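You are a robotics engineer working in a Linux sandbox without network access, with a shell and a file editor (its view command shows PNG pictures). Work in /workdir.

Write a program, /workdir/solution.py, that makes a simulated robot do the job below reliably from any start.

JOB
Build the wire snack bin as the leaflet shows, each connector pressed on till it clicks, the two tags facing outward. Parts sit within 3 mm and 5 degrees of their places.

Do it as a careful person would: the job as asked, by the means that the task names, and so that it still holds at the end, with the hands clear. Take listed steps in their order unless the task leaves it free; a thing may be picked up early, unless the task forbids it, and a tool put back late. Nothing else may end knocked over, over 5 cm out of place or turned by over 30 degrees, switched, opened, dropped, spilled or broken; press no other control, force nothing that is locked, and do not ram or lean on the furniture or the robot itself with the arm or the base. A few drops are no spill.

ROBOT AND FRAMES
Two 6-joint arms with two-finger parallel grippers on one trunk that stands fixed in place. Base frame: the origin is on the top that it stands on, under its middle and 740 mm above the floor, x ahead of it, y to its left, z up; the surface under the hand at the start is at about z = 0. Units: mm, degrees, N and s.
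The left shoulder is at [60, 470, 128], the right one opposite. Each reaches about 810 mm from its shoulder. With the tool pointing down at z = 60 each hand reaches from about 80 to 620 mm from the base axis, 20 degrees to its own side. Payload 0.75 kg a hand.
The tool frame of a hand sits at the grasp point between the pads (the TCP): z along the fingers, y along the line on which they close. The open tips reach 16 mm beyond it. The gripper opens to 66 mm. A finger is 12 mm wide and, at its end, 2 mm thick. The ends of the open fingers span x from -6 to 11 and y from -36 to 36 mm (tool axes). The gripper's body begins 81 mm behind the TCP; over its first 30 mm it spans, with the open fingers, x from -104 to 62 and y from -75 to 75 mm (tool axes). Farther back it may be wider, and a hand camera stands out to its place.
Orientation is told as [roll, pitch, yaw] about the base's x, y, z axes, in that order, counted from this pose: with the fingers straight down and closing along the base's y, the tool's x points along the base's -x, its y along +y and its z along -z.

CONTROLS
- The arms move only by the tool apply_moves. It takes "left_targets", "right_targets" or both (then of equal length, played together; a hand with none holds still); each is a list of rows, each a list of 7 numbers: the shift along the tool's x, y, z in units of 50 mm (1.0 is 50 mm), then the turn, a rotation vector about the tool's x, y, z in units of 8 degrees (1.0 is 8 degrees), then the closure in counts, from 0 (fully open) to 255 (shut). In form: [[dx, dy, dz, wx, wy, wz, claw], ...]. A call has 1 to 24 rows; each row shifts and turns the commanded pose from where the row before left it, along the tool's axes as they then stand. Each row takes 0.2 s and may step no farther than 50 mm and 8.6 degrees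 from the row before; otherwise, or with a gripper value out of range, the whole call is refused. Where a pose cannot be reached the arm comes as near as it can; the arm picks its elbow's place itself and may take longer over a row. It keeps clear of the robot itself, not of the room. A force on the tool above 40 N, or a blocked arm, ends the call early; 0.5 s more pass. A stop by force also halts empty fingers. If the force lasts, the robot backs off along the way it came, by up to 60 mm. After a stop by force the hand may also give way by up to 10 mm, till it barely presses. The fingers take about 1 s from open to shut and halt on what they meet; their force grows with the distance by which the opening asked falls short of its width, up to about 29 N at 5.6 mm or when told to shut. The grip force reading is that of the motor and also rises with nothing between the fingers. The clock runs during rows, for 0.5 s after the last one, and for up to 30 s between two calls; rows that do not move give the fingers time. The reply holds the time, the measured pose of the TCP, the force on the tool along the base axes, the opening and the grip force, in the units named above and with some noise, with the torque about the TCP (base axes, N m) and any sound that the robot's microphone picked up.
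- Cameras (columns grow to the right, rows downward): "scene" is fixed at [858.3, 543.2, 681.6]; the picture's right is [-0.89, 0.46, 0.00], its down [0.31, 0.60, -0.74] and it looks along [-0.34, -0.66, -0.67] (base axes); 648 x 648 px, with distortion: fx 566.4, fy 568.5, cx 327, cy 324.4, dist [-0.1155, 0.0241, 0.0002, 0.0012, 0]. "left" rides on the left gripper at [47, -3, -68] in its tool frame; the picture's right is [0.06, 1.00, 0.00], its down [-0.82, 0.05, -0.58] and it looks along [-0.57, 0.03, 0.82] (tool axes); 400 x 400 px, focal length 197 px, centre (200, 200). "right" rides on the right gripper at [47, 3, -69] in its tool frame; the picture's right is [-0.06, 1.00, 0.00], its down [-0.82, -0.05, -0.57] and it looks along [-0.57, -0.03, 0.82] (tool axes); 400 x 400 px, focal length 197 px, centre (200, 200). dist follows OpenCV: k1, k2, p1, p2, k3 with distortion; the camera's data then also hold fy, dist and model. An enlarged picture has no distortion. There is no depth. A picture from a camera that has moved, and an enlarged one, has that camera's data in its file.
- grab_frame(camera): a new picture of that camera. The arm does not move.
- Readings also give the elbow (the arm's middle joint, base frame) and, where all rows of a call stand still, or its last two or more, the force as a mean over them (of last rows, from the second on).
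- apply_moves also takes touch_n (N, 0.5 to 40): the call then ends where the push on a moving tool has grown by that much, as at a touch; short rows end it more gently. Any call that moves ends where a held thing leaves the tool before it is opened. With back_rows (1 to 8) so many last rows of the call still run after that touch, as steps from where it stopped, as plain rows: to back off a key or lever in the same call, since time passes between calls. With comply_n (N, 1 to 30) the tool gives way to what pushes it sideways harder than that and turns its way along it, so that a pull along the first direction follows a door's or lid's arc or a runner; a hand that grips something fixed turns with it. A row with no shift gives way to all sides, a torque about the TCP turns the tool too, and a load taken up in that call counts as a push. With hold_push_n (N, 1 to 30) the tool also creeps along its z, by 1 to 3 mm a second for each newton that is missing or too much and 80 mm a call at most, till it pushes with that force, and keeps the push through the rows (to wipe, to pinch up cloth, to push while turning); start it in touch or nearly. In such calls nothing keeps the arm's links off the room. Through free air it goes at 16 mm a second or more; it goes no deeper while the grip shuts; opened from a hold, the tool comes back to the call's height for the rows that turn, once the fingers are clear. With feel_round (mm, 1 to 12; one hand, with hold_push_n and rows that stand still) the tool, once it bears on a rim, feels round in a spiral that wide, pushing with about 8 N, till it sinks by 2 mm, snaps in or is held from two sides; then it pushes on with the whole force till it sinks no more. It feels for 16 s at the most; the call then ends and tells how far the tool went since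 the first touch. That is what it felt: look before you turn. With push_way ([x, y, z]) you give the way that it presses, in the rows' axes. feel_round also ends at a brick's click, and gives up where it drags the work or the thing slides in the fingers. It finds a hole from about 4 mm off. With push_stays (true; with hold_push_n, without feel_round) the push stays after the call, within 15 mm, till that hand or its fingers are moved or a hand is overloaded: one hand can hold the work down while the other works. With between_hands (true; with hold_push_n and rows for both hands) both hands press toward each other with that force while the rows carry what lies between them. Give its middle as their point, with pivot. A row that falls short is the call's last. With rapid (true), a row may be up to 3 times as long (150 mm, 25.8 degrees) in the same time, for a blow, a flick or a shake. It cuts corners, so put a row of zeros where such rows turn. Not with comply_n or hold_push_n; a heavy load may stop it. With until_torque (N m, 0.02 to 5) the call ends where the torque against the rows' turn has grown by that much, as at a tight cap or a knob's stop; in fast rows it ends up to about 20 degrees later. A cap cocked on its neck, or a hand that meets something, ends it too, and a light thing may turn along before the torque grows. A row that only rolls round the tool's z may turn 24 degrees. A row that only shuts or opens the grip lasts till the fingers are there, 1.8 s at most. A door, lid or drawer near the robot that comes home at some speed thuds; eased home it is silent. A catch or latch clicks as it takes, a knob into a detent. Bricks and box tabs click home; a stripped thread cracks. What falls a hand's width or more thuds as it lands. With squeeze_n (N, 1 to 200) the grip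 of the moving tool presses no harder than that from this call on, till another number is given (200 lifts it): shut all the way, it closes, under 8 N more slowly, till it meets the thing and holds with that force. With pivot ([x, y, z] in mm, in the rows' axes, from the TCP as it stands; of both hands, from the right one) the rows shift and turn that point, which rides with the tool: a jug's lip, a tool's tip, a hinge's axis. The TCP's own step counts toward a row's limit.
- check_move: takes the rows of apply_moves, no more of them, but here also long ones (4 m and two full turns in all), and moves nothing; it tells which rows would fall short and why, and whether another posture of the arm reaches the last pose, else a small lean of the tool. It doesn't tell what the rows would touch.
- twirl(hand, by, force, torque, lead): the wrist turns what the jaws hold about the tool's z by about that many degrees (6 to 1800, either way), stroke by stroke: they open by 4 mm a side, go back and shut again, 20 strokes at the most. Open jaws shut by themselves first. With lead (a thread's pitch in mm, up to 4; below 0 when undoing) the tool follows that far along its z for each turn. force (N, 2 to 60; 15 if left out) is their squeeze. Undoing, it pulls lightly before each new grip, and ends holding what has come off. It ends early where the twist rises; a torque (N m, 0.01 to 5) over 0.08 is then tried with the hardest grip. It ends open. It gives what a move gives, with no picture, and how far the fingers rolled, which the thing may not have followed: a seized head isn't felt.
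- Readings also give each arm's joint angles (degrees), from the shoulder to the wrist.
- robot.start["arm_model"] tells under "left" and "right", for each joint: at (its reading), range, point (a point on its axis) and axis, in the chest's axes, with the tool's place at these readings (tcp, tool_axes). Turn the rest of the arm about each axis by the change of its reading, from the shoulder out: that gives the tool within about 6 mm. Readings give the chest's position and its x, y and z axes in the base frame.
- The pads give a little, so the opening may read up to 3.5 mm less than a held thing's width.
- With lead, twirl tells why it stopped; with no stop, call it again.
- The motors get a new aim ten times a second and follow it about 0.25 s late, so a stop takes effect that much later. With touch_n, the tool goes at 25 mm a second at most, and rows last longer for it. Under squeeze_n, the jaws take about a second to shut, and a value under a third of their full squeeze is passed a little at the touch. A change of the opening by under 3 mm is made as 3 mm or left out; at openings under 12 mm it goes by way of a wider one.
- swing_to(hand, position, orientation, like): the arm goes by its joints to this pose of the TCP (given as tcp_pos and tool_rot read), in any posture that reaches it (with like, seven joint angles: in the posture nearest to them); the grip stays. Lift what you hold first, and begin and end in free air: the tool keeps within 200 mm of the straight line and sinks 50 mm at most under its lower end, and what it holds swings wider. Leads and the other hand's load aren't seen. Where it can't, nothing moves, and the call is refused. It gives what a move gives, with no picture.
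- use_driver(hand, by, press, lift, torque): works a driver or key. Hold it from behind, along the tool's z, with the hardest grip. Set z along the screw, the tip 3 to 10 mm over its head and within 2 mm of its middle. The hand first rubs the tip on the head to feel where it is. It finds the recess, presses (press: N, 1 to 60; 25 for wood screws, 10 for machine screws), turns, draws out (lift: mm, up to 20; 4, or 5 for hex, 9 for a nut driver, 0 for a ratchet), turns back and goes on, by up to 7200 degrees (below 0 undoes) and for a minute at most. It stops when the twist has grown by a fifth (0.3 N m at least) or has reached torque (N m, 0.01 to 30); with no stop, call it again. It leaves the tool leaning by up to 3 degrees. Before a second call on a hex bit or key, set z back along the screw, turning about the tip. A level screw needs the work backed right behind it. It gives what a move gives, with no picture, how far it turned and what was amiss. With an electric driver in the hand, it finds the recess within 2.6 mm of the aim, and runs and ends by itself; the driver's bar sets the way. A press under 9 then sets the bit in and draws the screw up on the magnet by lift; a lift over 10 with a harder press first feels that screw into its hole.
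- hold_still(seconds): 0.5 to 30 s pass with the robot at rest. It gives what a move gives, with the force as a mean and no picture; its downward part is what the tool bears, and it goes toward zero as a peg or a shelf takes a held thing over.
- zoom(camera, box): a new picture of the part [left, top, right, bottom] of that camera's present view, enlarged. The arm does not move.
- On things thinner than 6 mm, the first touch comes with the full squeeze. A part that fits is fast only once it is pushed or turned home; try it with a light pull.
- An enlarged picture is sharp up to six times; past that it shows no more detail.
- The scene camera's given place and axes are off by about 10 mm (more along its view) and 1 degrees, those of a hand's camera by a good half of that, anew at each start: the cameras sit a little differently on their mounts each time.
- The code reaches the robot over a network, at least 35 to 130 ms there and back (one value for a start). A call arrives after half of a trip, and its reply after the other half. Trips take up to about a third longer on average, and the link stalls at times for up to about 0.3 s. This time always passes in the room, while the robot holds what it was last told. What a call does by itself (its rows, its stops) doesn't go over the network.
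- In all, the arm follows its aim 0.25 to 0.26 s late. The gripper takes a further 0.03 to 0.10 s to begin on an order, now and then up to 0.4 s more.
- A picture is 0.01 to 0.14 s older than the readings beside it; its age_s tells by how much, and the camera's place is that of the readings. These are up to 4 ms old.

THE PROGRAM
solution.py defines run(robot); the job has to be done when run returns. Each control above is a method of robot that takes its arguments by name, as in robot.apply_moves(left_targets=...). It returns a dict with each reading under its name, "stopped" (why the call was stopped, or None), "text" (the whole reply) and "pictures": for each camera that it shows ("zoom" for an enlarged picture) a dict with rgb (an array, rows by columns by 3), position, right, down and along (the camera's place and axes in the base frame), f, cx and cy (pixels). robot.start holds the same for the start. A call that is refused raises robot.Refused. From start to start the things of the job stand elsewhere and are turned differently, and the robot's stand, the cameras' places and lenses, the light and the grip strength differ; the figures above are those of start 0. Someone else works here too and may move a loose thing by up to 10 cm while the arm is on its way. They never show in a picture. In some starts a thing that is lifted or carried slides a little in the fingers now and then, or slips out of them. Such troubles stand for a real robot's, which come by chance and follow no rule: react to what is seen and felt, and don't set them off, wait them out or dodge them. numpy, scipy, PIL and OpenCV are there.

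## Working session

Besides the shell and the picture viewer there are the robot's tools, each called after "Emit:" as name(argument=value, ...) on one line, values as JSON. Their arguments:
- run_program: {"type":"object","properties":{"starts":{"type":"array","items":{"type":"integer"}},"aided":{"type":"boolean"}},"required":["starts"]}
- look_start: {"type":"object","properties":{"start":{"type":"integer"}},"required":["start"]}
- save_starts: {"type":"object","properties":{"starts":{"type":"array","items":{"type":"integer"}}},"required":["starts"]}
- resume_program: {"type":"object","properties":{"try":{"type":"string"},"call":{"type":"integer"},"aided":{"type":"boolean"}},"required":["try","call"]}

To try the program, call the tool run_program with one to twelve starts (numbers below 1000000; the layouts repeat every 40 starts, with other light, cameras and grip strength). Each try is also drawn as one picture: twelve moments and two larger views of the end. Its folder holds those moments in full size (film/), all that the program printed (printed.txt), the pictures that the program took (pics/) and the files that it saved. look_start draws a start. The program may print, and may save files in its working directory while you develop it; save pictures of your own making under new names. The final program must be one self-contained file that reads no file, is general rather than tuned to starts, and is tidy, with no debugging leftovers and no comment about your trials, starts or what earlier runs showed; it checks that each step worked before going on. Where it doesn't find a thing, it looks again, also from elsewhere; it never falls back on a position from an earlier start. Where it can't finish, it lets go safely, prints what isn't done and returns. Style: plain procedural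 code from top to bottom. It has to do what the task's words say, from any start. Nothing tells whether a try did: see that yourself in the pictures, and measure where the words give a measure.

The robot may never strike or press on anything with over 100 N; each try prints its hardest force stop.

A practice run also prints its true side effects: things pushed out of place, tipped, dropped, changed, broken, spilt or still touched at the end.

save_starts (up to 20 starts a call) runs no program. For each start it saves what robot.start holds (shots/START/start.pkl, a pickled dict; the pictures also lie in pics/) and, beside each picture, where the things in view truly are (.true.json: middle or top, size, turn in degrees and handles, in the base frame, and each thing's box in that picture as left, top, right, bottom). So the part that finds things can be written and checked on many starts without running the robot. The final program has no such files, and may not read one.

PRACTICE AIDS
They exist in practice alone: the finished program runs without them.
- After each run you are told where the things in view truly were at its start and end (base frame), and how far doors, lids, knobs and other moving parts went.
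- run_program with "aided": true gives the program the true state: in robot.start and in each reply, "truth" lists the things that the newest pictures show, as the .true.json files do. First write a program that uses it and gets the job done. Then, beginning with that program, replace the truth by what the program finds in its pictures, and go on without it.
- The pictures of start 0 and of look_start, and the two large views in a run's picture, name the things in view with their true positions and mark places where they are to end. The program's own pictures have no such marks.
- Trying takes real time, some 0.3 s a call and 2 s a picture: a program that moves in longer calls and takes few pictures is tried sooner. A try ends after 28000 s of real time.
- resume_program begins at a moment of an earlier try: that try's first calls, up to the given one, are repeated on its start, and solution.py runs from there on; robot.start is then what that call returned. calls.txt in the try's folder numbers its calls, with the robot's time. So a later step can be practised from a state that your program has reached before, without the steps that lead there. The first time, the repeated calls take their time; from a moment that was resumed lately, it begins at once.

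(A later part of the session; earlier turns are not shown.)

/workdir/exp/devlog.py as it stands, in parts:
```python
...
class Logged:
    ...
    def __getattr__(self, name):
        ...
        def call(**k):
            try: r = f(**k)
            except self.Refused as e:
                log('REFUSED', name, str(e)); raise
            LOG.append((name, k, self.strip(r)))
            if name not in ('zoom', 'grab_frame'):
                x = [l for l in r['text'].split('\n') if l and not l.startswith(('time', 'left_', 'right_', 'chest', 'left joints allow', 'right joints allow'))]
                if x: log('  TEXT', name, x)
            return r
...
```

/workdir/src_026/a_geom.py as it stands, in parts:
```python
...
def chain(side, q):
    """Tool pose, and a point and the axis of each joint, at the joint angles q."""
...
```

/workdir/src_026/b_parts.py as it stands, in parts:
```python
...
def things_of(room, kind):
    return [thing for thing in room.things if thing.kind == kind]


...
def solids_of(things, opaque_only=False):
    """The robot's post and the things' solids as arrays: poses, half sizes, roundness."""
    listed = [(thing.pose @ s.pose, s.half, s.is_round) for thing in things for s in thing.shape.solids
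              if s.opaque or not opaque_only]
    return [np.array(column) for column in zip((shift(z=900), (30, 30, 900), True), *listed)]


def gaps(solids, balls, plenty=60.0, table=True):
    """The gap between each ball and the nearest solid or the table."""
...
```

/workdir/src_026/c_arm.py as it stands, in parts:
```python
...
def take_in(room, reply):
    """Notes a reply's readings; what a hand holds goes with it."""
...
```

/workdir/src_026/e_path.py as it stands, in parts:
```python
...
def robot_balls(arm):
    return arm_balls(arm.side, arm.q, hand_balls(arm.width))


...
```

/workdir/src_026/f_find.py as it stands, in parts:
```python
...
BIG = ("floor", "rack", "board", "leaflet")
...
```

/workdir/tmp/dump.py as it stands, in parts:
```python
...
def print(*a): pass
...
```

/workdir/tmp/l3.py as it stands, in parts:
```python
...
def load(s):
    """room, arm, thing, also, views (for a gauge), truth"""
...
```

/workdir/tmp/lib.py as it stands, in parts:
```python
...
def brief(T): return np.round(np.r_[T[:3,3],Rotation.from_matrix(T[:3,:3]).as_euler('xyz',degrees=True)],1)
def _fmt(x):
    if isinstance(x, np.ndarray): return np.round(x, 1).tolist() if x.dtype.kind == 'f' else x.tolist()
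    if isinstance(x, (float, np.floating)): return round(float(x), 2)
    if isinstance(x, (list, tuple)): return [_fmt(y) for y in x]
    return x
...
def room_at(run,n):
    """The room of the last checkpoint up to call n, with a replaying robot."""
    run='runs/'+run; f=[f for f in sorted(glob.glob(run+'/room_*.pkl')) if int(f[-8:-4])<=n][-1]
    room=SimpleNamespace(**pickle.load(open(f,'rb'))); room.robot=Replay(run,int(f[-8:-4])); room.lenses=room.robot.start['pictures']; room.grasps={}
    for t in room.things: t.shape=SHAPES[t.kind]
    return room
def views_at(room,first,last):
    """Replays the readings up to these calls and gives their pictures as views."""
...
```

```bash
cd /workdir; cat src/j_main.py
```

```text
# ------------------------------------------------------------------ after a setback


def back_away(room, arm):
    """Takes the hand out of whatever it was doing: upward with a load, else along its fingers."""
    if arm.held is not None and arm.width < EMPTY:
        forget(room, arm.held)
        arm.held = None
    if clearance(room, arm, arm.q, bulk(arm)) < 15:
        relax(room, arm)
        if arm.held is not None:
            glide(room, arm, shift(z=LIFT) @ arm.tool)
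        else:
            let_go(room, arm, arm.opening or min(arm.width + 14, FULL_OPENING))


def set_aside(room, arm):
    """Lowers what the hand holds onto a free part of the table till it touches, and lets go."""
    thing, load = arm.held, bulk(arm)
    x, y, tilt = every(range(270, 600, 30), range(-600, 610, 30), (5, 25, 45))
    spots = np.c_[x, y, 0 * x]
    tools = tool_pose(spots, bearing(spots - SHOULDER[arm.side]), tilt)
    tools[:, 2, 3] = LIFT - (carry(tools, load[:, :3])[..., 2] - load[:, 3]).min(axis=1)
    q = joints_for(arm.side, tools)
    space = gaps(solids_of(others(room, thing)), np.c_[carry(tools, arm.grip[:3, 3])[:, :2], 0 * x + 10, 0 * x], 130, False)
    cost = posture_cost(q) + (130 - space) / 20 + np.abs(y - arm.tool[1, 3]) / 400 + room.chance.uniform(0, room.unrest, len(x))
    best = np.argsort(cost)[:min(np.isfinite(cost).sum(), 40)]
    park(room, other_arm(room, arm))
    travel(room, arm, q[best[np.argmin(cost[best] + crowding(clearance(room, arm, q[best], load) / 4))]])
    ease_to(room, arm, shift(z=-LIFT - 15) @ arm.tool, -EZ, step=4, limit=4)
    let_go(room, arm, min(arm.width + 20, FULL_OPENING))
    forget(room, thing)


def find_again(room, thing, enough):
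    """Looks for a big thing round its last place; gives how far it has moved."""
    known = thing.pose
    try:
        find_big(room, thing, bearing(known[:3, 0]) + np.arange(-60, 61, 2), known[:3, 3], (130, 130), enough)
    except Setback:
        move_thing(room, thing, known)
        raise
    return sum(apart(known, thing.pose))


def shows(room, views, thing):
    """Whether the views show a loose part where it was."""
    if thing.kind == "tag":
        return tag_scores(room, views, thing, thing.pose[None])[0] > 0.5
    known = thing.pose
    if thing.base is room.rack:
        locate(room, views, room.rack)
        shown, share = fit(room, views, [thing], [IN_RACK], (3, 2, 1.2))[0]
    else:
        shown, share = locate(room, views, thing, AT_REST[thing.kind])
    log("  there?", thing.kind, shown, share, brief(thing.pose))
    if not fits(thing, shown, share):
        thing.pose = known
    return fits(thing, shown, share)


def is_there(room, thing):
    """What the scene camera does not show gets a second look from close by."""
    middle, half = thing.pose[:3, 3], SPAN[thing.kind]
    return (shows(room, [look(room, "scene", middle, half)], thing)
            or shows(room, views_of(room, go_and_see(room, thing), middle, half), thing))


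def park_both(room):
    for arm in sorted(room.arms.values(), key=lambda arm: arm.held is not None):
        park(room, arm)


def look_over(room):
    """Checks the parts on the bin that no connector locks yet."""
    locks = [part.pose[:3, 3] for part in room.things if part.clicked]
    parts = [part for part in room.things if part.seat
             and (part.kind == "tag" or all(length(lock - part.pose[:3, 3]) > 90 for lock in locks))]
    park_both(room)
    check_seated(room, parts, room.arms["left"], 170)


def take_stock(room):
    """Clears the view, and finds out where everything is now."""
    for arm in sorted(room.arms.values(), key=lambda arm: arm.held is not None):
        back_away(room, arm)
    park_both(room)
    if find_again(room, room.floor, 0.65) > 12:
        room.floor_placed = False
    if any(thing.base is room.rack for thing in room.things):
        find_again(room, room.rack, 0.62)
    for arm in room.arms.values():
        if arm.held is not None and room.unrest > 2:
            set_aside(room, arm)
    look_over(room)
    for thing in list(room.things):
        if thing.kind in PARTS and thing.seat is None and holder_of(room, thing) is None and not is_there(room, thing):
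            forget(room, thing)
    find_parts(room)


# ------------------------------------------------------------------ the job


def place_floor(room):
    """Settles where the bin is built and which side is its front."""
    goal, flip = place_for_floor(room)
    if sum(apart(goal, room.floor.pose)) > 1:
        slide_floor(room, goal)
        find_again(room, room.floor, 0.65)
    room.floor.pose = room.floor.pose @ flip
    board = things_of(room, "board")[0].pose[:3, 3]
    room.seats = sorted(room.seats, key=lambda seat: (seat.stage, -length(carry(room.floor.pose, seat.place[:3, 3]) - board)))
    room.floor_placed = True


def open_seats(room):
    parts = [part_on(room, seat) for seat in room.seats]
    return [seat for seat, part in zip(room.seats, parts) if part is None or (part.kind == "connector" and not part.clicked)]


def choose_part(room, seat):
    """The part in a hand, else the one that is easiest to pick up; a fallen grid goes before those in the rack."""
    spare = [thing for thing in things_of(room, seat.kind) if thing.word == seat.word and not thing.clicked
             and (thing.seat is None or thing.kind == "connector")]
    for arm in room.arms.values():
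        if any(arm.held is thing for thing in spare):
            return arm.held
        if arm.held is not None:
            set_aside(room, arm)
    if not spare:
        raise Setback(f"a {seat.kind} is not to be found")
    return min(spare, key=lambda thing: 10 * (thing.base is room.rack)
               + best_hold(room, grasps_for(room, seat.kind), [thing.pose], LIFT, [thing])[0])


def fill(room, seat):
    """A connector that will not click after several presses is taken off and set on anew."""
    part = part_on(room, seat)
    if part is None or part.presses >= 3:
        part = part or choose_part(room, seat)
        part.presses = 0
        bring(room, part, seat)
    if seat.kind == "connector":
        part.presses += 1
        press_home(room, part)


def prepare(room):
    room.things, room.margin = [], 45.0
    survey(room)
    checkpoint(room, "surveyed")
    calibrate(room)
    room.margin = 22.0
    find_parts(room)
    room.prepared = True
    checkpoint(room, "calibrated")


def build(room):
    """Fills the seats that are still open, in the leaflet's order, and looks the bin over."""
    if not room.floor_placed:
        place_floor(room)
    while open_seats(room):
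        seat = open_seats(room)[0]
        fill(room, seat)
        room.unrest = 0.0
        if all(later.stage > seat.stage for later in open_seats(room)):
            look_over(room)
        checkpoint(room, seat.kind)


def finish(room):
    """Leaves the hands empty and clear."""
    for arm in sorted(room.arms.values(), key=lambda arm: arm.held is not None):
        try:
            back_away(room, arm)
            if arm.held is not None:
                set_aside(room, arm)
            park(room, arm)
        except Setback as setback:
            print(f"The {arm.side} hand could not be put away: {setback}.")


def work(room):
    """Goes on after each setback, choosing its grasps more freely, till the bin stands or nothing helps."""
    for attempt in range(40):
        try:
            if not room.prepared:
                prepare(room)
            elif attempt:
                take_stock(room)
            return build(room)
        except Setback as setback:
            log("SETBACK", setback)
            print(f"Setback: {setback}.")
            room.unrest += 0.6
            checkpoint(room, "setback")
            if room.unrest > 5.5:
                return
```

```bash
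cd /workdir; cat tmp/ctx.sh; cat tmp/v1.py; cat tmp/lib.py; grep -n "CHECKPOINT\|SETBACK" runs/026_start2/log.txt | tail -16 | cut -c1-150
```

```text
#!/bin/bash
# usage: ctx.sh RUNDIR FROM TO [width]: log lines between those call numbers
awk -F'[][|]' -v a=$2 -v b=$3 '/^\[/{n=$2} n>=a && n<=b' runs/$1/log.txt | grep -v -e 'connector?' | sed -E 's/^\[([0-9]+)\|[0-9]+\|[0-9]+\]/\1/; s/, /,/g; s/travel (left|right) ([0-9]+) spare ([-0-9.]+) goal \[[^]]*\]/travel \1 \2 \3/' | cut -c1-${4:-200}
exec(open('tmp/lib.py').read())
run=sys.argv[1]; L,files=load_run('runs/'+run)
ims=[cv2.imread(files[i]) for i in files if int(sys.argv[2])<=i<=int(sys.argv[3])]
print([(i,L[i][1].get('camera')) for i in files if int(sys.argv[2])<=i<=int(sys.argv[3])])
show(ims,3,int(sys.argv[4]) if len(sys.argv)>4 else 500)
import pickle,sys,glob,json,time,os
sys.path.insert(0,'/workdir/tmp'); from mont import mont
for _f in sorted(glob.glob('/workdir/src/*.py')): exec(compile(open(_f).read(),_f,'exec'))
np.set_printoptions(precision=1,suppress=True,linewidth=200)
def brief(T): return np.round(np.r_[T[:3,3],Rotation.from_matrix(T[:3,:3]).as_euler('xyz',degrees=True)],1)
def _fmt(x):
    if isinstance(x, np.ndarray): return np.round(x, 1).tolist() if x.dtype.kind == 'f' else x.tolist()
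    if isinstance(x, (float, np.floating)): return round(float(x), 2)
    if isinstance(x, (list, tuple)): return [_fmt(y) for y in x]
    return x
QUIET=[False]
def log(*a):
    if not QUIET[0]: print(*[_fmt(x) for x in a])
def load_pic(f):
    j=json.load(open(f[:-4]+'.json')); j['rgb']=cv2.imread(f)[:,:,::-1].copy(); return j
def load_run(run):
    L=pickle.load(open(run+'/log.pkl','rb'))
    files=sorted(glob.glob(run+'/pics/*.png'),key=lambda f:int(f.split('/')[-1].split('_')[0]))
    idx=[i for i,l in enumerate(L) if i and l[2]['pictures']]
    return L,dict(zip(idx,files[len(files)-len(idx):]))
def fake_room(start):
    room=SimpleNamespace(robot=None,arms={s:new_arm(start,s) for s in SIDES},clicks=0,things=[],scene_pose=camera_pose(start['pictures']['scene']),white={},chance=np.random.default_rng(0),margin=22,lenses=start['pictures'])
    take_in(room,start); return room
def grep_log(t):
    pass
def draw(room,view,things,k=1,all_marks=False):
    im=cv2.resize(np.clip(view.rgb[:,:,::-1],0,255).astype(np.uint8),None,fx=k,fy=k,interpolation=cv2.INTER_CUBIC)
    solids=solids_of(others(room,*things)+list(things),True)
    for t in things:
        m=moved_marks(t.pose,marks_of(room,t,things)); m=m[visible(view,m,solids)]
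        for a,b in zip(project(view,m[:,AT]-m[:,ALONG])[0],project(view,m[:,AT]+m[:,ALONG])[0]):
            cv2.line(im,tuple((((a+.5)*k-.5)*16).astype(int)),tuple((((b+.5)*k-.5)*16).astype(int)),(0,255,0),1,cv2.LINE_AA,4)
    return im
import warnings; warnings.simplefilter('ignore')
def true_of(t): return ''
def checkpoint(room,name=''): pass
class Replay:
    class Refused(Exception): pass
    def __init__(s,run,at):
        s.L,s.files=load_run(run); s.at=at; s.start=s.L[0][2]
        for l in open(run+'/log.txt'):
            if '  TEXT ' in l: s.L[int(l[1:l.index('|')])][2]['text']=l
        for c in s.start['pictures']: s.start['pictures'][c]['rgb']=np.zeros((648 if c=='scene' else 400,)*2+(3,),np.uint8)
    def __getattr__(s,name):
        def call(**k):
            if s.at+1>=len(s.L) or s.L[s.at+1][0]!=name: raise EOFError(f'{s.at+1}: {name}')
            s.at+=1; r=s.L[s.at][2]
            for c in r['pictures']: r['pictures'][c]['rgb']=cv2.imread(s.files[s.at])[:,:,::-1].copy()
            return r
        return call
def room_at(run,n):
    """The room of the last checkpoint up to call n, with a replaying robot."""
    run='runs/'+run; f=[f for f in sorted(glob.glob(run+'/room_*.pkl')) if int(f[-8:-4])<=n][-1]
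    room=SimpleNamespace(**pickle.load(open(f,'rb'))); room.robot=Replay(run,int(f[-8:-4])); room.lenses=room.robot.start['pictures']; room.grasps={}
    for t in room.things: t.shape=SHAPES[t.kind]
    return room
def views_at(room,first,last):
    """Replays the readings up to these calls and gives their pictures as views."""
    R=room.robot; out=[]
    for i in range(R.at+1,last+1):
        name,k,r=R.L[i]
        if name=='zoom':
            if i>=first: R.at=i-1; out.append(new_view(room,k['camera'],R.zoom()['pictures']['zoom']))
        elif 'left_tcp_pos' in r: take_in(room,r)
    R.at=last; return out
def draw_fit(room,views,things,reach=1.2,size=600):
    ims=[]; S=observe(room,views,things,[marks_of(room,t,things) for t in things],reach)
    for v,view in enumerate(views):
        k=size/view.size; im=cv2.resize(np.clip(view.rgb[:,:,::-1],0,255).astype(np.uint8),(size,size),interpolation=cv2.INTER_CUBIC)
        for s in S:
            if s.view==v:
                px,sc=project(view,carry(things[s.thing].pose,s.points)); err=((s.found-px)*s.across).sum(1); ok=s.counts&(np.abs(err)<np.maximum(.55*sc,.7))
                for p,o in zip(px,ok): cv2.circle(im,tuple((((p+.5)*k-.5)*16).astype(int)),24,(0,255,0) if o else (0,0,255),-1,cv2.LINE_AA,4)
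        ims.append(im)
    return ims
def show(ims,cols=3,size=600):
    os.path.exists('tmp/a.png') and os.remove('tmp/a.png'); mont(ims,cols,size)
1410:[1485|2102|135] SETBACK the tag does not go onto its seat
1411:[1485|2102|135] CHECKPOINT setback
1495:[1556|2209|143] SETBACK the tag does not go onto its seat
1496:[1556|2209|143] CHECKPOINT setback
1535:[1588|2259|145] SETBACK no grasp brings the tag to its place
1536:[1588|2259|145] CHECKPOINT setback
1548:[1597|2274|148] SETBACK no grasp brings the tag to its place
1549:[1597|2274|148] CHECKPOINT setback
1561:[1606|2292|150] SETBACK no grasp brings the tag to its place
1562:[1606|2292|150] CHECKPOINT setback
1574:[1615|2321|153] SETBACK no grasp brings the tag to its place
1575:[1615|2321|153] CHECKPOINT setback
1587:[1624|2334|155] SETBACK no grasp brings the tag to its place
1588:[1624|2334|155] CHECKPOINT setback
1600:[1633|2358|157] SETBACK no grasp brings the tag to its place
1601:[1633|2358|157] CHECKPOINT setback
```

```bash
cd /workdir; grep -n "CHECKPOINT\|SETBACK" runs/026_start2/log.txt | tail -24 | head -9 | cut -c1-150; tmp/ctx.sh 026_start2 1200 1420 220 | head -120
```

```text
847:[1026|1482|104] CHECKPOINT connector
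930:[1094|1569|108] CHECKPOINT connector
1019:[1164|1654|111] CHECKPOINT connector
1149:[1270|1820|117] CHECKPOINT tag
1157:[1274|1825|117] SETBACK the tag is not where it should be
1158:[1274|1825|117] CHECKPOINT setback
1322:[1411|2002|128] SETBACK the tag does not go onto its seat
1323:[1411|2002|128] CHECKPOINT setback
1410:[1485|2102|135] SETBACK the tag does not go onto its seat
1200   TEXT apply_moves ['hardest press of base,trunk or arm so far: 33 N']
1201   TEXT apply_moves ['hardest press of base,trunk or arm so far: 33 N']
1202   TEXT apply_moves ['hardest press of base,trunk or arm so far: 33 N']
1203   TEXT apply_moves ['hardest press of base,trunk or arm so far: 33 N']
1203   shut 42.9 for 43 [0.2,0.5,0.6]
1204   TEXT apply_moves ['hardest press of base,trunk or arm so far: 33 N']
1205   TEXT apply_moves ['hardest press of base,trunk or arm so far: 33 N']
1206   TEXT apply_moves ['hardest press of base,trunk or arm so far: 33 N']
1207   TEXT apply_moves ['hardest press of base,trunk or arm so far: 33 N']
1207 travel left 1 7.95 [350.0,500.0,290.0,180.0,40.0,112.0]
1208   TEXT apply_moves ['hardest press of base,trunk or arm so far: 33 N']
1209   TEXT apply_moves ['hardest press of base,trunk or arm so far: 33 N']
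1210   TEXT apply_moves ['hardest press of base,trunk or arm so far: 33 N']
1210 plan tag cost 3.29 of 241 [['right',103,[0.0,-11.9,-11.4,0.0,-45.0,-90.0]],['left',39,[7.1,0.0,22.6,180.0,45.0,0.0]],[554.2,44.8,113.7,0.3,-0.0,147.2]]
1210 STEP hand over tag right
1210 travel right 1 38.0 [425.5,-12.1,300.2,128.3,1.2,162.2]
1211   TEXT apply_moves ['hardest press of base,trunk or arm so far: 33 N']
1211   vantage 235 3.48 3.48
1211 travel left 1 26.95 [245.8,82.6,383.4,119.0,2.7,87.4]
1212   TEXT apply_moves ['hardest press of base,trunk or arm so far: 33 N']
1215   trials 1 [[64.8,183,0.75]] grip change [0.6,-0.6,2.0,1.5,0.7,-0.3] [[-0.0,0.0,0.0],[3.0,0.2,-4.3],[0.6,-1.8,0.7]]
1215   seen tag 183 0.75 [428.0,0.2,288.2,-134.9,-52.0,73.4] ['off',[4.0,1.2,-0.8],'yaw',73.41,73.0,'tilt',115.75,116]
1215 travel left 2 0.69 [406.6,63.1,295.3,119.9,-59.9,-11.9]
1216   TEXT apply_moves ['hardest press of base,trunk or arm so far: 33 N']
1217   TEXT apply_moves ['hardest press of base,trunk or arm so far: 33 N']
1220   trials 1 [[87.0,245,0.76]] grip change [0.0,-1.1,-0.1,0.3,-0.0,-0.3] [[0.0,0.0,0.0],[5.1,1.0,-4.9],[0.6,-1.8,-0.3],[0.4,0.1,0.3]]
1220   seen tag 245 0.76 [427.9,0.3,289.0,-134.8,-52.4,73.7] ['off',[2.9,1.3,-0.0],'yaw',73.71,73.0,'tilt',115.49,116]
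1221   TEXT apply_moves ['hardest press of base,trunk or arm so far: 33 N']
1222   TEXT apply_moves ['hardest press of base,trunk or arm so far: 33 N']
1223   TEXT apply_moves ['hardest press of base,trunk or arm so far: 33 N']
1224   TEXT apply_moves ['hardest press of base,trunk or arm so far: 33 N']
1225   TEXT apply_moves ['hardest press of base,trunk or arm so far: 33 N']
1226   TEXT apply_moves ['hardest press of base,trunk or arm so far: 33 N']
1227   TEXT apply_moves ['hardest press of base,trunk or arm so far: 33 N']
1228   TEXT apply_moves ['hardest press of base,trunk or arm so far: 33 N']
1229   TEXT apply_moves ['hardest press of base,trunk or arm so far: 33 N']
1229   shut 9.9 for 10 [-0.5,-0.3,-0.2]
1230   TEXT apply_moves ['hardest press of base,trunk or arm so far: 33 N']
1231   TEXT apply_moves ['hardest press of base,trunk or arm so far: 33 N']
1232   TEXT apply_moves ['hardest press of base,trunk or arm so far: 33 N']
1233   TEXT apply_moves ['hardest press of base,trunk or arm so far: 33 N']
1233 travel right 1 8.7 [350.0,-500.0,290.0,-180.0,40.0,-112.0]
1234   TEXT apply_moves ['hardest press of base,trunk or arm so far: 33 N']
1235   TEXT apply_moves ['hardest press of base,trunk or arm so far: 33 N']
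1235 plan tag cost 1.14 of 1 [['left',39,[7.5,0.0,22.4,180.0,45.0,0.0]],[554.2,44.8,113.7,0.3,-0.0,147.2]]
1235 STEP fit tag left
1235 travel left 2 19.1 [567.8,82.7,177.1,-179.5,45.0,147.6]
1236   TEXT apply_moves ['hardest press of base,trunk or arm so far: 33 N']
1237   TEXT apply_moves ['hardest press of base,trunk or arm so far: 33 N']
1237   vantage 114 3.03 3.03
1237 travel right 1 38.0 [569.7,-140.9,277.6,-126.6,11.1,-29.4]
1238   TEXT apply_moves ['hardest press of base,trunk or arm so far: 33 N']
1241   seen floor 321 0.87 [467.2,24.5,0.4,0.4,-0.0,147.1] ['off',[2.2,0.5,-9.6],'yaw',147.07,147.0,'tilt',0.35,0]
1241   trials 1 [[46.4,159,0.69]] grip change [-0.4,0.2,0.9,-1.5,-0.6,-0.6] [[0.0,-0.0,0.0],[1.5,-1.3,-0.4],[0.1,0.8,-0.5]]
1241   seen tag 159 0.69 [572.6,80.3,155.7,-1.5,-1.3,146.8] ['off',[1.6,2.3,0.7],'yaw',146.84,147.0,'tilt',1.99,1]
1242   TEXT apply_moves ['hardest press of base,trunk or arm so far: 33 N']
1243   TEXT apply_moves ['hardest press of base,trunk or arm so far: 33 N']
1244   TEXT apply_moves ['hardest press of base,trunk or arm so far: 33 N']
1247   seen floor 729 0.8 [467.1,24.6,0.6,0.3,-0.1,147.1] ['off',[2.1,0.6,-9.4],'yaw',147.09,147.0,'tilt',0.31,0]
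1247   trials 1 [[44.6,131,0.74]] grip change [0.2,0.1,-0.5,0.5,1.1,-0.1] [[-0.0,-0.0,0.0],[2.1,-0.1,1.4],[-1.2,0.5,-0.2]]
1247   seen tag 131 0.74 [556.3,47.5,130.7,1.0,0.9,147.1] ['off',[2.3,2.5,-0.3],'yaw',147.15,147.0,'tilt',1.35,2]
1248   TEXT apply_moves ['hardest press of base,trunk or arm so far: 33 N']
1249   TEXT apply_moves ['hardest press of base,trunk or arm so far: 33 N']
1250   TEXT apply_moves ['hardest press of base,trunk or arm so far: 33 N']
1251   TEXT apply_moves ['hardest press of base,trunk or arm so far: 33 N']
1252   TEXT apply_moves ['hardest press of base,trunk or arm so far: 33 N']
1253   TEXT apply_moves ['hardest press of base,trunk or arm so far: 33 N']
1254   TEXT apply_moves ['hardest press of base,trunk or arm so far: 33 N']
1255   TEXT apply_moves ['hardest press of base,trunk or arm so far: 33 N']
1256   TEXT apply_moves ['hardest press of base,trunk or arm so far: 33 N']
1257   TEXT apply_moves ['hardest press of base,trunk or arm so far: 33 N']
1258   TEXT apply_moves ['hardest press of base,trunk or arm so far: 33 N']
1259   TEXT apply_moves ['hardest press of base,trunk or arm so far: 33 N']
1259   twist 0 -1.45
1262   seen floor 685 0.86 [467.0,25.1,0.9,0.2,-0.1,147.0] ['off',[3.0,1.1,-9.1],'yaw',147.02,147.0,'tilt',0.23,0]
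1262   trials 1 [[28.2,82,0.74]] grip change [0.5,-0.3,0.3,-0.4,-0.8,0.4] [[-0.0,-0.1,0.0],[2.4,0.2,0.2],[-1.3,1.4,-0.6]]
1262   seen tag 82 0.74 [552.3,44.4,112.5,-0.2,-1.4,147.4] ['off',[1.3,3.4,0.5],'yaw',147.45,147.0,'tilt',1.4,2]
1262   lowered [1.5,0.1,0.9] 1.39
1263   TEXT apply_moves ['hardest press of base,trunk or arm so far: 33 N']
1264   TEXT apply_moves ['hardest press of base,trunk or arm so far: 33 N']
1265   TEXT apply_moves ['hardest press of base,trunk or arm so far: 33 N']
1266   TEXT apply_moves ['hardest press of base,trunk or arm so far: 33 N']
1269   seen floor 777 0.84 [467.3,24.8,0.4,0.2,-0.0,147.1] ['off',[3.3,0.8,-9.6],'yaw',147.1,147.0,'tilt',0.22,0]
1269   seated tag 136 0.69 [0.6,0.7,0.2] 2.19 ['off',[2.1,2.4,-0.7],'yaw',146.57,147.0,'tilt',2.24,0]
1269 travel right 1 38.0 [350.0,-500.0,290.0,-180.0,40.0,-112.0]
1270   TEXT apply_moves ['hardest press of base,trunk or arm so far: 33 N']
1270 CHECKPOINT tag
1270   vantage 150 3.54 3.51
1270 travel left 2 4.71 [374.4,335.3,117.2,-154.6,-4.1,-167.7]
1271   TEXT apply_moves ['hardest press of base,trunk or arm so far: 33 N']
1272   TEXT apply_moves ['hardest press of base,trunk or arm so far: 33 N']
1274 tag? salty [[0.6,[402.6,282.1,19.3,89.6,2.0,-172.9]],[0.56,[399.4,280.9,15.9,-90.4,0.2,73.3]],[0.55,[397.8,284.4,19.0,42.3,-83.9,-5.5]]]
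1274   inspected tag False [402.6,282.1,19.3,89.6,2.0,-172.9] ['off',[-1.4,-11.9,5.3],'yaw',-172.89,96.0,'tilt',89.65,90]
1274 FORGET tag [402.6,282.1,19.3,89.6,2.0,-172.9]
1274 SETBACK the tag is not where it should be
1274 CHECKPOINT setback
1274 travel left 1 20.97 [350.0,500.0,290.0,180.0,40.0,112.0]
1275   TEXT apply_moves ['hardest press of base,trunk or arm so far: 33 N']
1276 search floor scene [[617,0.88,[467.2,24.6,0.5,147.2]],[260,0.58,[479.2,43.5,0.5,147.2]],[267,0.64,[455.1,5.9,0.4,147.2]]]
1279   seen floor 2126 0.82 [467.8,24.6,-1.8,0.2,-0.1,147.2] ['off',[3.8,0.6,-11.8],'yaw',147.22,147.0,'tilt',0.25,0]
1279   seated tag 116 0.68 [0.4,0.3,1.1] 1.21 ['off',[3.1,2.7,-2.5],'yaw',147.16,147.0,'tilt',0.97,0]
1281 tag? salty [[0.93,[403.7,295.4,15.0,-91.0,-1.0,97.0]],[0.8,[409.7,279.7,34.5,35.5,-75.9,10.1]],[0.76,[403.2,297.2,15.0,-89.7,2.9,-174.1]]]
1281   vantage 140 3.61 3.57
1281 travel left 1 9.22 [422.6,336.8,75.0,-142.2,-6.2,148.3]
1282   TEXT apply_moves ['hardest press of base,trunk or arm so far: 33 N']
1284 tag? salty [[0.95,[404.4,296.7,15.7,-91.1,-1.2,97.1]],[0.82,[403.4,299.4,19.9,92.8,-2.6,97.1]],[0.82,[404.7,297.6,17.2,92.4,1.9,-82.8]]]
1284   inspected tag True [404.4,296.7,15.7,-91.1,-1.2,97.1] ['off',[0.4,2.7,1.7],'yaw',97.09,96.0,'tilt',91.13,90]
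1284 plan tag cost 8.72 of 242 [[404.4,296.7,15.7,-91.1,-1.2,97.1],['left',94,[0.0,-13.5,-4.1,0.0,75.0,90.0]],['right',33,[0.0,0.0,25.5,180.0,0.0,0.0]],['left',85,[0.0,-13.5,20.4,180.0,-75.0,90.0]],[449.5,111.4,111.6,0.2
1284 STEP pick tag left
1284 travel left 2 3.72 [419.1,297.3,73.0,-178.7,13.9,7.4]
1285   TEXT apply_moves ['hardest press of base,trunk or arm so far: 33 N']
1288   seen tag 126 0.71 [404.8,296.1,15.5,-92.7,-0.5,97.1] ['off',[0.8,2.1,1.5],'yaw',97.06,96.0,'tilt',92.67,90]
1289   TEXT apply_moves ['hardest press of base,trunk or arm so far: 33 N']
1290   TEXT apply_moves ['hardest press of base,trunk or arm so far: 33 N']
1291   TEXT apply_moves ['hardest press of base,trunk or arm so far: 33 N']
1292   TEXT apply_moves ['hardest press of base,trunk or arm so far: 33 N']
1293   TEXT apply_moves ['hardest press of base,trunk or arm so far: 33 N']
1294   TEXT apply_moves ['hardest press of base,trunk or arm so far: 33 N']
1294   shut 42.9 for 43 [-0.2,0.6,0.6]
1295   TEXT apply_moves ['hardest press of base,trunk or arm so far: 33 N']
```

```bash
cd /workdir; sed -i "s/grep -v -e 'connector?'/grep -v -e 'connector?' -e 'hardest press of base'/" tmp/ctx.sh; sed -i "s/'chest', 'left joints allow'/'chest', 'hardest press', 'left joints allow'/" exp/devlog.py; tmp/ctx.sh 026_start2 1295 1415 200 | grep -v "seen floor\|vantage\|travel"; grep -h "hardest press" runs/026_start*/log.txt | sed 's/.*hardest/hardest/' | sort | uniq -c; grep -n -m1 -B12 "hardest press" runs/026_start2/log.txt | cut -c1-200
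```

```text
1297 plan tag cost 6.79 of 241 [['left',94,[-0.0,-12.9,-4.2,0.0,75.0,90.0]],['right',35,[2.6,0.0,25.2,180.0,15.0,0.0]],['left',85,[0.0,-13.5,20.4,180.0,-75.0,90.0]],[449.5,111.4,111.6,0.2,-0.1,147.2]]
1297 STEP hand over tag left
1303   trials 1 [[58.4,169,0.75]] grip change [1.3,3.3,1.0,1.8,0.5,0.3] [[-0.0,-0.0,-0.0],[-1.2,-1.7,-6.5],[-0.8,-2.5,-0.1]]
1303   seen tag 169 0.75 [428.2,-64.3,285.2,-26.9,27.8,-123.8] ['off',[4.2,0.7,-1.8],'yaw',-123.81,-124.0,'tilt',37.93,37]
1307   trials 1 [[87.6,221,0.8]] grip change [-1.2,-1.1,0.4,0.1,-0.0,0.3] [[-0.0,-0.0,-0.0],[-1.4,-3.3,-7.9],[0.3,-1.5,-0.5],[-0.3,-0.7,-0.8]]
1307   seen tag 221 0.8 [428.1,-63.8,286.8,-26.5,27.9,-123.5] ['off',[4.1,1.2,-0.2],'yaw',-123.54,-124.0,'tilt',37.7,37]
1314   shut 9.9 for 10 [-0.8,0.2,-1.7]
1321 plan tag cost 4.69 of 241 [['right',35,[1.6,-0.0,26.7,180.0,15.0,0.0]],['left',85,[0.0,-13.5,20.4,180.0,-75.0,90.0]],[449.5,111.4,111.6,0.2,-0.1,147.2]]
1321 STEP hand over tag right
1327   trials 1 [[46.6,161,0.69]] grip change [-1.7,-6.2,2.4,0.1,0.1,-0.1] [[-0.0,0.0,0.0],[0.6,3.3,2.8],[6.3,3.4,-3.1]]
1327   seen tag 161 0.69 [423.4,3.4,290.2,0.1,29.7,-109.7] ['off',[-0.6,4.4,2.2],'yaw',-109.73,-111.0,'tilt',29.67,30]
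1331   trials 2 [[71.4,224,0.73],[35.2,227,0.56]] grip change [1.8,4.3,-1.7,-1.2,0.1,0.4] [[-0.0,0.0,-0.1],[-6.9,-3.6,-3.3],[1.3,0.4,-1.1],[-0.5,-0.6,2.1]]
1331   seen tag 224 0.73 [427.4,1.4,288.0,-0.9,29.9,-109.3] ['off',[3.4,2.4,0.0],'yaw',-109.31,-111.0,'tilt',29.92,30]
1342   shut 42.9 for 43 [0.7,0.0,-0.3]
1348 plan tag cost 1.53 of 1 [['left',85,[-0.0,-14.2,20.8,180.0,-75.0,90.0]],[449.5,111.4,111.6,0.2,-0.1,147.2]]
1348 STEP fit tag left
1355   trials 1 [[47.6,186,0.66]] grip change [0.4,4.6,-2.6,1.0,-0.1,-1.0] [[-0.0,-0.0,-0.2],[-4.9,6.6,3.1],[3.7,-0.2,-0.0]]
1355   seen tag 186 0.66 [469.4,140.5,150.6,1.0,-0.4,146.5] ['off',[-0.6,-0.5,-2.4],'yaw',146.48,146.0,'tilt',1.1,2]
1362   trials 1 [[40.8,168,0.64]] grip change [-0.1,-0.4,0.4,0.4,0.3,-0.6] [[-0.1,0.0,-0.3],[-5.6,4.4,2.9],[5.0,-0.5,-0.4]]
1362   seen tag 168 0.64 [451.8,117.8,129.1,2.2,-0.1,146.7] ['off',[-0.2,-0.2,-1.9],'yaw',146.74,147.0,'tilt',2.17,2]
1370   twist 0 12.69
1373   trials 1 [[35.8,143,0.65]] grip change [0.0,0.1,-0.2,0.6,0.0,0.0] [[-0.0,-0.0,-0.3],[-5.5,4.9,3.2],[5.0,-0.7,0.0]]
1373   seen tag 143 0.65 [450.0,112.0,123.8,2.6,0.1,147.1] ['off',[0.0,0.0,-2.2],'yaw',147.07,147.0,'tilt',2.61,2]
1373   lowered [-1.2,1.4,15.4] 1.0
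1379   trials 1 [[38.8,178,0.62]] grip change [-0.0,-0.2,0.2,-0.7,-0.1,0.1] [[-0.1,0.0,-0.3],[-5.4,4.7,3.0],[5.2,-0.5,-0.1]]
1379   seen tag 178 0.62 [452.5,118.8,131.9,0.9,-0.3,147.4] ['off',[0.5,-0.2,-2.1],'yaw',147.37,147.0,'tilt',0.94,1]
1386   twist 0 12.83
1389   trials 1 [[36.2,142,0.65]] grip change [-0.0,0.2,-0.2,0.7,-0.1,-0.2] [[-0.1,-0.0,-0.3],[-5.8,4.5,3.2],[5.2,-0.8,-0.1]]
1389   seen tag 142 0.65 [449.7,112.3,122.8,2.6,0.1,147.3] ['off',[-0.3,0.3,-2.2],'yaw',147.3,147.0,'tilt',2.65,2]
1389   lowered [-0.6,1.4,14.4] 0.96
1398   trials 1 [[44.4,184,0.64]] grip change [0.1,-0.2,0.2,-1.0,0.1,0.3] [[-0.0,0.0,-0.3],[-4.7,4.5,2.8],[4.8,-0.6,-0.4]]
1398   seen tag 184 0.64 [452.8,118.2,129.4,0.6,-0.4,147.7] ['off',[-0.2,0.2,-2.6],'yaw',147.69,147.0,'tilt',0.74,1]
1407   twist 0 12.47
1410   trials 1 [[33.6,141,0.64]] grip change [-0.1,0.1,-0.0,1.2,-0.1,-0.3] [[-0.1,0.0,-0.3],[-5.8,4.7,2.5],[4.7,-0.5,0.0]]
1410   seen tag 141 0.64 [450.4,111.6,123.5,3.1,0.1,147.2] ['off',[0.4,-0.4,-2.5],'yaw',147.18,147.0,'tilt',3.07,3]
1410   lowered [-1.5,1.5,14.8] 1.42
1411 SETBACK the tag does not go onto its seat
1411 CHECKPOINT setback
      1 hardest press of base, trunk or arm so far: 31 N']
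    662 hardest press of base, trunk or arm so far: 33 N']
379-[634|994|74]   inspected connector True [605.6, 232.7, 17.8, -0.5, -0.3, 8.7] ['off', [1.6, 1.7, -1.2], 'yaw', 8.71, -172.0, 'tilt', 0.54, 0]
380-[634|995|75] plan connector cost 5.66 of 134 [[605.6, 232.7, 17.8, -0.5, -0.3, 8.7], ['left', 155, [-2.6, 3.9, 11.8, 180.0, 28.0, 123.0]], [350.0, -120.0, 10.0, 0.0, 0.0, 0.0], ['right', 70, [3.3,
381-[634|995|75] STEP pick connector left
382-[634|995|75] travel left 1 spare 8.03 goal [17.5, 31.4, 79.8, 20.1, 45.5, -42.0] [588.1, 252.3, 69.1, -180.0, 28.5, 131.7]
383-[638|999|75]   seen connector 226 0.87 [605.0, 233.7, 17.8, -0.3, -0.4, 8.8] ['off', [1.0, 2.7, -1.2], 'yaw', 8.8, -172.0, 'tilt', 0.51, 0]
384-[647|1007|75]   shut 35.0 for 34.8 [0.7, 0.0, 0.4]
385-[650|1011|76] plan connector cost 4.3 of 133 [['left', 155, [-2.8, 4.3, 11.4, 180.0, 28.0, 123.0]], [350.0, -120.0, 10.0, 0.0, 0.0, 0.0], ['right', 70, [3.3, -3.3, 11.8, 180.0, 28.0, -45.0]], [539
386-[650|1011|76] STEP put down connector left
387-[650|1011|76] travel left 3 spare 2.61 goal [65.0, 48.2, 51.6, -4.7, 52.5, 10.0] [347.2, -115.7, 55.4, 180.0, 28.0, 123.0]
388-[651|1017|76]   TEXT apply_moves ['the left forearm leant on something, up to 15 N']
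389-[654|1019|76]   trials 1 [[80.0, 228, 0.85]] grip change [-0.5, 0.6, 1.2, 0.5, 0.2, 0.4] [[-0.0, -0.0, 0.0], [0.5, 2.6, -3.9], [-0.6, 6.0, -2.1]]
390-[654|1019|76]   seen connector 228 0.85 [346.3, -122.5, 57.6, -0.1, -0.0, 0.2] ['off', [3.3, 0.5, -0.4], 'yaw', 0.17, 179.0, 'tilt', 0.09, 0]
391:[655|1020|76]   TEXT apply_moves ['the left forearm leant on something, up to 31 N', 'hardest press of base, trunk or arm so far: 31 N']
```

```bash
cd /workdir; grep -n "leant" runs/*/log.txt | cut -c1-200 | awk -F: '{print $1}' | uniq -c; grep -h "leant" runs/026_start2/log.txt | cut -c1-150; cat > tmp/q1.py <<'E'
exec(open('tmp/lib.py').read())
room=room_at('026_start2',655)
views_at(room,700,655)
for t in room.things:
    if t.kind in BIG: print(t.kind,brief(t.pose))
L=room.robot.L
for t in L[0][2]['truth']:
    if 'grid' not in t['name'] and 'connector' not in t['name']: print({k:v for k,v in t.items() if k!='box'})
a=room.arms['left']; print(a.q, chain('left',a.q)[1])
b=robot_balls(a)[-14:]
print(np.c_[b,gaps(solids_of(room.things),b)])
print(L[655][2]['left_elbow'])
E
python3 tmp/q1.py; ls runs/026_start2/ | head -5; ls runs/026_start2/film
```

```text
      6 runs/026_start2/log.txt
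[651|1017|76]   TEXT apply_moves ['the left forearm leant on something, up to 15 N']
[655|1020|76]   TEXT apply_moves ['the left forearm leant on something, up to 31 N', 'hardest press of base, trunk or arm so far: 31 N']
[656|1021|76]   TEXT apply_moves ['the left forearm leant on something, up to 33 N', 'hardest press of base, trunk or arm so far: 33 N']
[657|1023|76]   TEXT apply_moves ['the left forearm leant on something, up to 33 N', 'hardest press of base, trunk or arm so far: 33 N']
[658|1024|76]   TEXT apply_moves ['the left forearm leant on something, up to 19 N', 'hardest press of base, trunk or arm so far: 33 N']
[659|1025|76]   TEXT apply_moves ['the left forearm leant on something, up to 17 N', 'hardest press of base, trunk or arm so far: 33 N']
floor [467.   24.2  -1.8   0.2  -0.1 147.7]
rack [ 478.4 -275.3   -1.5    0.2   -0.2   10.6]
leaflet [286.4 -18.5  -4.4  -0.2  -0.1  -1.1]
board [473.7 310.6   0.4   0.1  -0.2   0.8]
{'name': 'wire bin floor', 'centre': [492.0, 25.0, 10.0], 'size': [286.0, 161.0, 20.0], 'yaw': 148.0, 'tilt': 0, 'foot_top_z': [0.0, 20.0]}
{'name': 'sweet tag', 'centre': [450.0, 267.0, 14.0], 'size': [44.0, 11.0, 42.0], 'yaw': -112.0, 'tilt': 90, 'foot_top_z': [9.0, 20.0]}
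{'name': 'salty tag', 'centre': [404.0, 294.0, 14.0], 'size': [44.0, 11.0, 42.0], 'yaw': 96.0, 'tilt': 90, 'foot_top_z': [9.0, 20.0]}
[65.3 48.2 54.2 -4.7 48.1  9.9] [[ 60.  470.  128.2]
 [ 60.  470.  128.2]
 [170.1 230.4 283.4]
 [292.5 -35.8 219.1]
 [292.5 -35.8 219.1]
 [292.5 -35.8 219.1]]
[[292.5 -35.8 219.1  40.   60. ]
 [275.    2.2 228.3  41.1  60. ]
 [257.6  40.3 237.5  42.2  54.6]
 [240.1  78.3 246.7  43.2  42.6]
 [222.6 116.3 255.8  44.3  30.5]
 [205.1 154.4 265.   45.4  18.5]
 [187.6 192.4 274.2  46.5   6.5]
 [170.1 230.4 283.4  47.5   8.1]
 [154.4 264.7 261.2  48.6  22.2]
 [138.7 298.9 239.   49.7  53.1]
 [122.9 333.1 216.9  50.8  60. ]
 [107.2 367.3 194.7  51.8  60. ]
 [ 91.5 401.6 172.5  52.9  60. ]
 [ 75.7 435.8 150.4  54.   60. ]]
[164.7, 227.1, 281.9]
calls.txt
film
film.png
log.pkl
log.txt
00_0s.png
01_56s.png
02_109s.png
03_198s.png
04_307s.png
05_469s.png
06_715s.png
07_882s.png
08_1087s.png
09_1336s.png
10_1649s.png
11_1971s.png
```

```bash
cd /workdir; tmp/ctx.sh 026_start12 1075 1200 330 | grep -v "seen floor\|vantage\|search" | head -50; grep -n "CHECKPOINT\|SETBACK" runs/026_start9/log.txt | tail -26 | cut -c1-110
```

```text
1075 CHECKPOINT connector
1075 travel left 1 30.61 [424.1,415.0,122.8,-133.1,-7.5,158.6]
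1078 tag? salty [[0.87,[415.0,315.3,13.5,-89.4,-0.2,25.0]],[0.87,[414.9,315.6,13.6,-90.0,-0.4,24.9]],[0.82,[414.5,316.1,13.5,88.0,0.4,24.4]]]
1078   inspected tag True [415.0,315.3,13.5,-89.4,-0.2,25.0] ['off',[3.0,-2.7,-0.5],'yaw',25.0,25.0,'tilt',89.36,90]
1078 plan tag cost 8.76 of 194 [[415.0,315.3,13.5,-89.4,-0.2,25.0],['left',85,[0.0,-13.5,20.4,180.0,-75.0,90.0]],['right',103,[0.0,-12.1,-11.3,0.0,-45.0,-90.0]],['left',28,[-5.0,0.0,24.2,180.0,30.0,180.0]],[480.4,41.8,113.6,0.2,0.0,-49.2]]
1078 STEP pick tag left
1078 travel left 1 2.77 [401.5,343.7,70.8,179.8,14.4,115.0]
1082   seen tag 132 0.61 [415.4,316.5,14.7,-89.0,-0.4,25.2] ['off',[3.4,-1.5,0.7],'yaw',25.17,25.0,'tilt',88.97,90]
1090   shut 42.9 for 43 [-0.2,0.5,0.5]
1093 plan tag cost 6.05 of 193 [['left',85,[0.0,-13.0,19.9,180.0,-75.0,90.0]],['right',103,[0.0,-12.1,-11.3,0.0,-45.0,-90.0]],['left',28,[-5.0,0.0,24.2,180.0,30.0,180.0]],[480.4,41.8,113.6,0.2,0.0,-49.2]]
1093 STEP hand over tag left
1093 travel left 3 3.0 [414.0,-42.8,286.5,110.3,33.2,87.9]
1095 travel right 1 38.0 [317.2,-210.3,445.8,136.4,7.6,176.9]
1099   trials 1 [[83.0,210,0.8]] grip change [1.9,-1.0,-3.2,-2.5,-1.4,0.5] [[-0.0,-0.0,0.0],[-4.0,-2.1,-6.0],[1.1,1.3,0.7]]
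1099   seen tag 210 0.8 [424.8,-60.7,289.0,-140.0,-50.3,54.5] ['off',[0.8,-4.7,1.0],'yaw',54.47,55.0,'tilt',119.3,119]
1099 SETBACK there is no room for the right arm
1099 CHECKPOINT setback
1099 travel right 1 38.0 [350.0,-500.0,290.0,-180.0,40.0,-112.0]
1101 travel left 2 38.0 [350.0,500.0,290.0,180.0,40.0,112.0]
1105 plan tag cost 7.19 of 193 [['left',85,[-1.5,-13.0,22.5,-173.7,-77.4,83.4]],['right',103,[0.0,-12.1,-11.3,0.0,-45.0,-90.0]],['left',28,[-5.0,0.0,24.2,180.0,30.0,180.0]],[479.7,41.6,113.8,0.3,0.0,-49.1]]
1105 STEP hand over tag left
1105 travel left 1 37.03 [412.9,-41.2,284.1,111.4,30.9,90.1]
1107 travel right 1 38.0 [292.6,-227.0,420.6,117.0,-49.9,131.9]
1111   trials 1 [[69.4,209,0.73]] grip change [-0.3,-0.2,0.1,0.4,0.0,-0.0] [[-0.0,-0.0,0.0],[0.4,0.0,-6.4],[0.6,1.5,1.3]]
1111   seen tag 209 0.73 [427.0,-59.0,286.1,-136.2,-51.7,53.2] ['off',[1.0,-5.0,0.1],'yaw',53.22,53.0,'tilt',116.59,116]
1111 SETBACK there is no room for the right arm
1111 CHECKPOINT setback
1111 travel right 1 38.0 [350.0,-500.0,290.0,-180.0,40.0,-112.0]
1113 travel left 1 37.27 [350.0,500.0,290.0,180.0,40.0,112.0]
1117 plan tag cost 8.23 of 193 [['left',85,[-1.1,-12.7,22.6,-173.9,-77.0,83.6]],['right',103,[0.0,-12.1,-11.3,0.0,-45.0,-90.0]],['left',28,[-5.0,0.0,24.2,180.0,30.0,180.0]],[479.7,41.6,113.8,0.3,0.0,-49.1]]
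1117 STEP hand over tag left
1117 travel left 1 37.62 [413.3,-41.0,284.3,111.2,31.1,89.6]
1119 travel right 1 38.0 [315.9,-232.6,443.3,134.6,10.1,-179.5]
1123   trials 1 [[72.6,206,0.75]] grip change [0.2,-0.4,0.3,-0.7,-0.0,0.4] [[-0.0,-0.0,0.0],[-1.8,-2.3,-6.7],[1.0,1.6,0.0]]
1123   seen tag 206 0.75 [424.5,-61.9,285.7,-137.2,-51.4,53.0] ['off',[0.5,-4.9,0.7],'yaw',53.01,53.0,'tilt',117.24,116]
1123 SETBACK there is no room for the right arm
1123 CHECKPOINT setback
1123 travel right 1 38.0 [350.0,-500.0,290.0,-180.0,40.0,-112.0]
1125 travel left 2 35.87 [350.0,500.0,290.0,180.0,40.0,112.0]
1129 plan tag cost 8.93 of 193 [['left',85,[-1.4,-12.6,22.1,-173.2,-77.7,82.6]],['right',103,[0.0,-12.1,-11.3,0.0,-45.0,-90.0]],['left',8,[-14.6,0.0,25.2,180.0,15.0,180.0]],[479.7,41.6,113.8,0.3,0.0,-49.1]]
1129 STEP hand over tag left
1129 travel left 2 35.95 [413.4,-41.5,284.2,111.2,30.7,90.4]
1131 travel right 1 38.0 [266.5,-227.7,419.7,-130.8,15.0,-76.1]
1135   trials 1 [[70.0,205,0.74]] grip change [0.0,6.0,1.9,1.3,0.9,-0.8] [[0.0,0.0,-0.0],[2.8,1.9,-4.1],[1.0,-3.8,3.5]]
1135   seen tag 205 0.74 [431.1,-59.2,282.5,-135.5,-53.0,53.2] ['off',[5.1,-3.2,-2.5],'yaw',53.16,54.0,'tilt',115.43,116]
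1135 SETBACK there is no room for the right arm
1135 CHECKPOINT setback
1135 travel right 1 38.0 [350.0,-500.0,290.0,-180.0,40.0,-112.0]
1137 travel left 2 35.14 [350.0,500.0,290.0,180.0,40.0,112.0]
1140 travel left 1 12.0 [300.0,600.0,61.0,-180.0,5.0,-151.6]
561:[779|1374|179] CHECKPOINT setback
584:[810|1417|182] CHECKPOINT connector
662:[975|1626|196] CHECKPOINT connector
702:[1055|1728|200] CHECKPOINT connector
739:[1126|1811|203] CHECKPOINT connector
777:[1195|1909|206] CHECKPOINT connector
789:[1213|1925|208] SETBACK there is no room for the left arm
790:[1213|1925|208] CHECKPOINT setback
795:[1216|1932|209] SETBACK there is no room for the left arm
796:[1216|1932|209] CHECKPOINT setback
800:[1218|1935|210] SETBACK there is no room for the left arm
801:[1218|1935|210] CHECKPOINT setback
805:[1220|1938|211] SETBACK there is no room for the left arm
806:[1220|1938|211] CHECKPOINT setback
817:[1243|1966|213] SETBACK no grasp brings the tag to its place
818:[1243|1966|213] CHECKPOINT setback
826:[1250|1977|214] SETBACK no grasp brings the tag to its place
827:[1250|1977|214] CHECKPOINT setback
883:[1374|2206|235] SETBACK the tag does not go onto its seat
884:[1374|2206|235] CHECKPOINT setback
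897:[1400|2248|237] SETBACK no grasp brings the tag to its place
898:[1400|2248|237] CHECKPOINT setback
908:[1411|2262|239] SETBACK no grasp brings the tag to its place
909:[1411|2262|239] CHECKPOINT setback
917:[1418|2273|241] SETBACK no grasp brings the tag to its place
918:[1418|2273|241] CHECKPOINT setback
```

```bash
cd /workdir; cat > tmp/q2.py <<'E'
exec(open('tmp/lib.py').read())
for run in sorted(glob.glob('runs/02[3-6]_start*')):
    try: room=room_at(run[5:],400)
    except Exception as e: continue
    leaf=things_of(room,'leaflet')
    if not leaf: continue
    S=solids_of(leaf); out=[]
    for i,(n,k,r) in enumerate(room.robot.L):
        if i>150 and 'left_tcp_pos' in r and n=='apply_moves':
            take_in(room,r)
            for a in room.arms.values():
                g=gaps(S,robot_balls(a)[-14:],table=False); out.append((g.min(),int(g.argmin()),a.side,i))
    out.sort(); print(run, brief(leaf[0].pose)[:3], _fmt(out[0]))
E
python3 tmp/q2.py; python3 - <<'E'
import glob,json
for d in sorted(glob.glob('/workdir/shots/*'),key=lambda d:int(d.split('/')[-1])):
    f=glob.glob(d+'/pics/*scene.true.json')
    if f:
        T=json.load(open(f[0])); T=T if isinstance(T,list) else T.get('things',T)
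        print(d.split('/')[-1],[(t['name'][:5],[round(x) for x in t['centre']],t['tilt']) for t in T if 'tag' in t['name']],end='; ')
E
```

```text
0 [('sweet', [425, 255, 36], 0), ('salty', [444, 123, 14], 90)]; 1 [('sweet', [507, 401, 14], 90), ('salty', [524, 235, 14], 90)]; 2 [('sweet', [450, 267, 14], 90), ('salty', [404, 294, 14], 90)]; 3 [('sweet', [425, 405, 36], 0), ('salty', [422, 262, 6], 92)]; 4 [('sweet', [375, 455, 36], 0), ('salty', [375, 365, 36], 0)]; 5 [('sweet', [421, 400, 36], 0), ('salty', [449, 351, 14], 90)]; 6 [('sweet', [371, 344, 36], 0), ('salty', [377, 254, 36], 0)]; 7 [('sweet', [375, 355, 36], 0), ('salty', [420, 418, 6], 92)]; 8 [('sweet', [518, 464, 12], 109), ('salty', [446, 475, 6], 91)]; 9 [('sweet', [375, 355, 36], 0), ('salty', [415, 212, 12], 107)]; 10 [('sweet', [432, 369, 30], 3), ('salty', [437, 314, 36], 0)]; 11 [('sweet', [375, 355, 36], 0), ('salty', [358, 210, 11], 78)]; 12 [('sweet', [375, 455, 36], 0), ('salty', [412, 318, 14], 90)]; 13 [('sweet', [417, 414, 6], 92), ('salty', [375, 265, 36], 0)]; 14 [('sweet', [425, 255, 36], 0), ('salty', [507, 105, 6], 91)]; 15 [('sweet', [375, 405, 36], 0), ('salty', [375, 315, 36], 0)]; 16 [('sweet', [425, 405, 36], 0), ('salty', [425, 315, 36], 0)]; 17 [('sweet', [458, 411, 14], 90), ('salty', [425, 315, 36], 0)]; 18 [('sweet', [375, 355, 36], 0), ('salty', [375, 265, 36], 0)]; 19 [('sweet', [368, 367, 36], 0), ('salty', [366, 277, 36], 0)]; Traceback (most recent call last):
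  File "/workdir/tmp/q2.py", line 13, in <module>
    out.sort(); print(run, brief(leaf[0].pose)[:3], _fmt(out[0]))
                                                         ~~~^^^
IndexError: list index out of range
```

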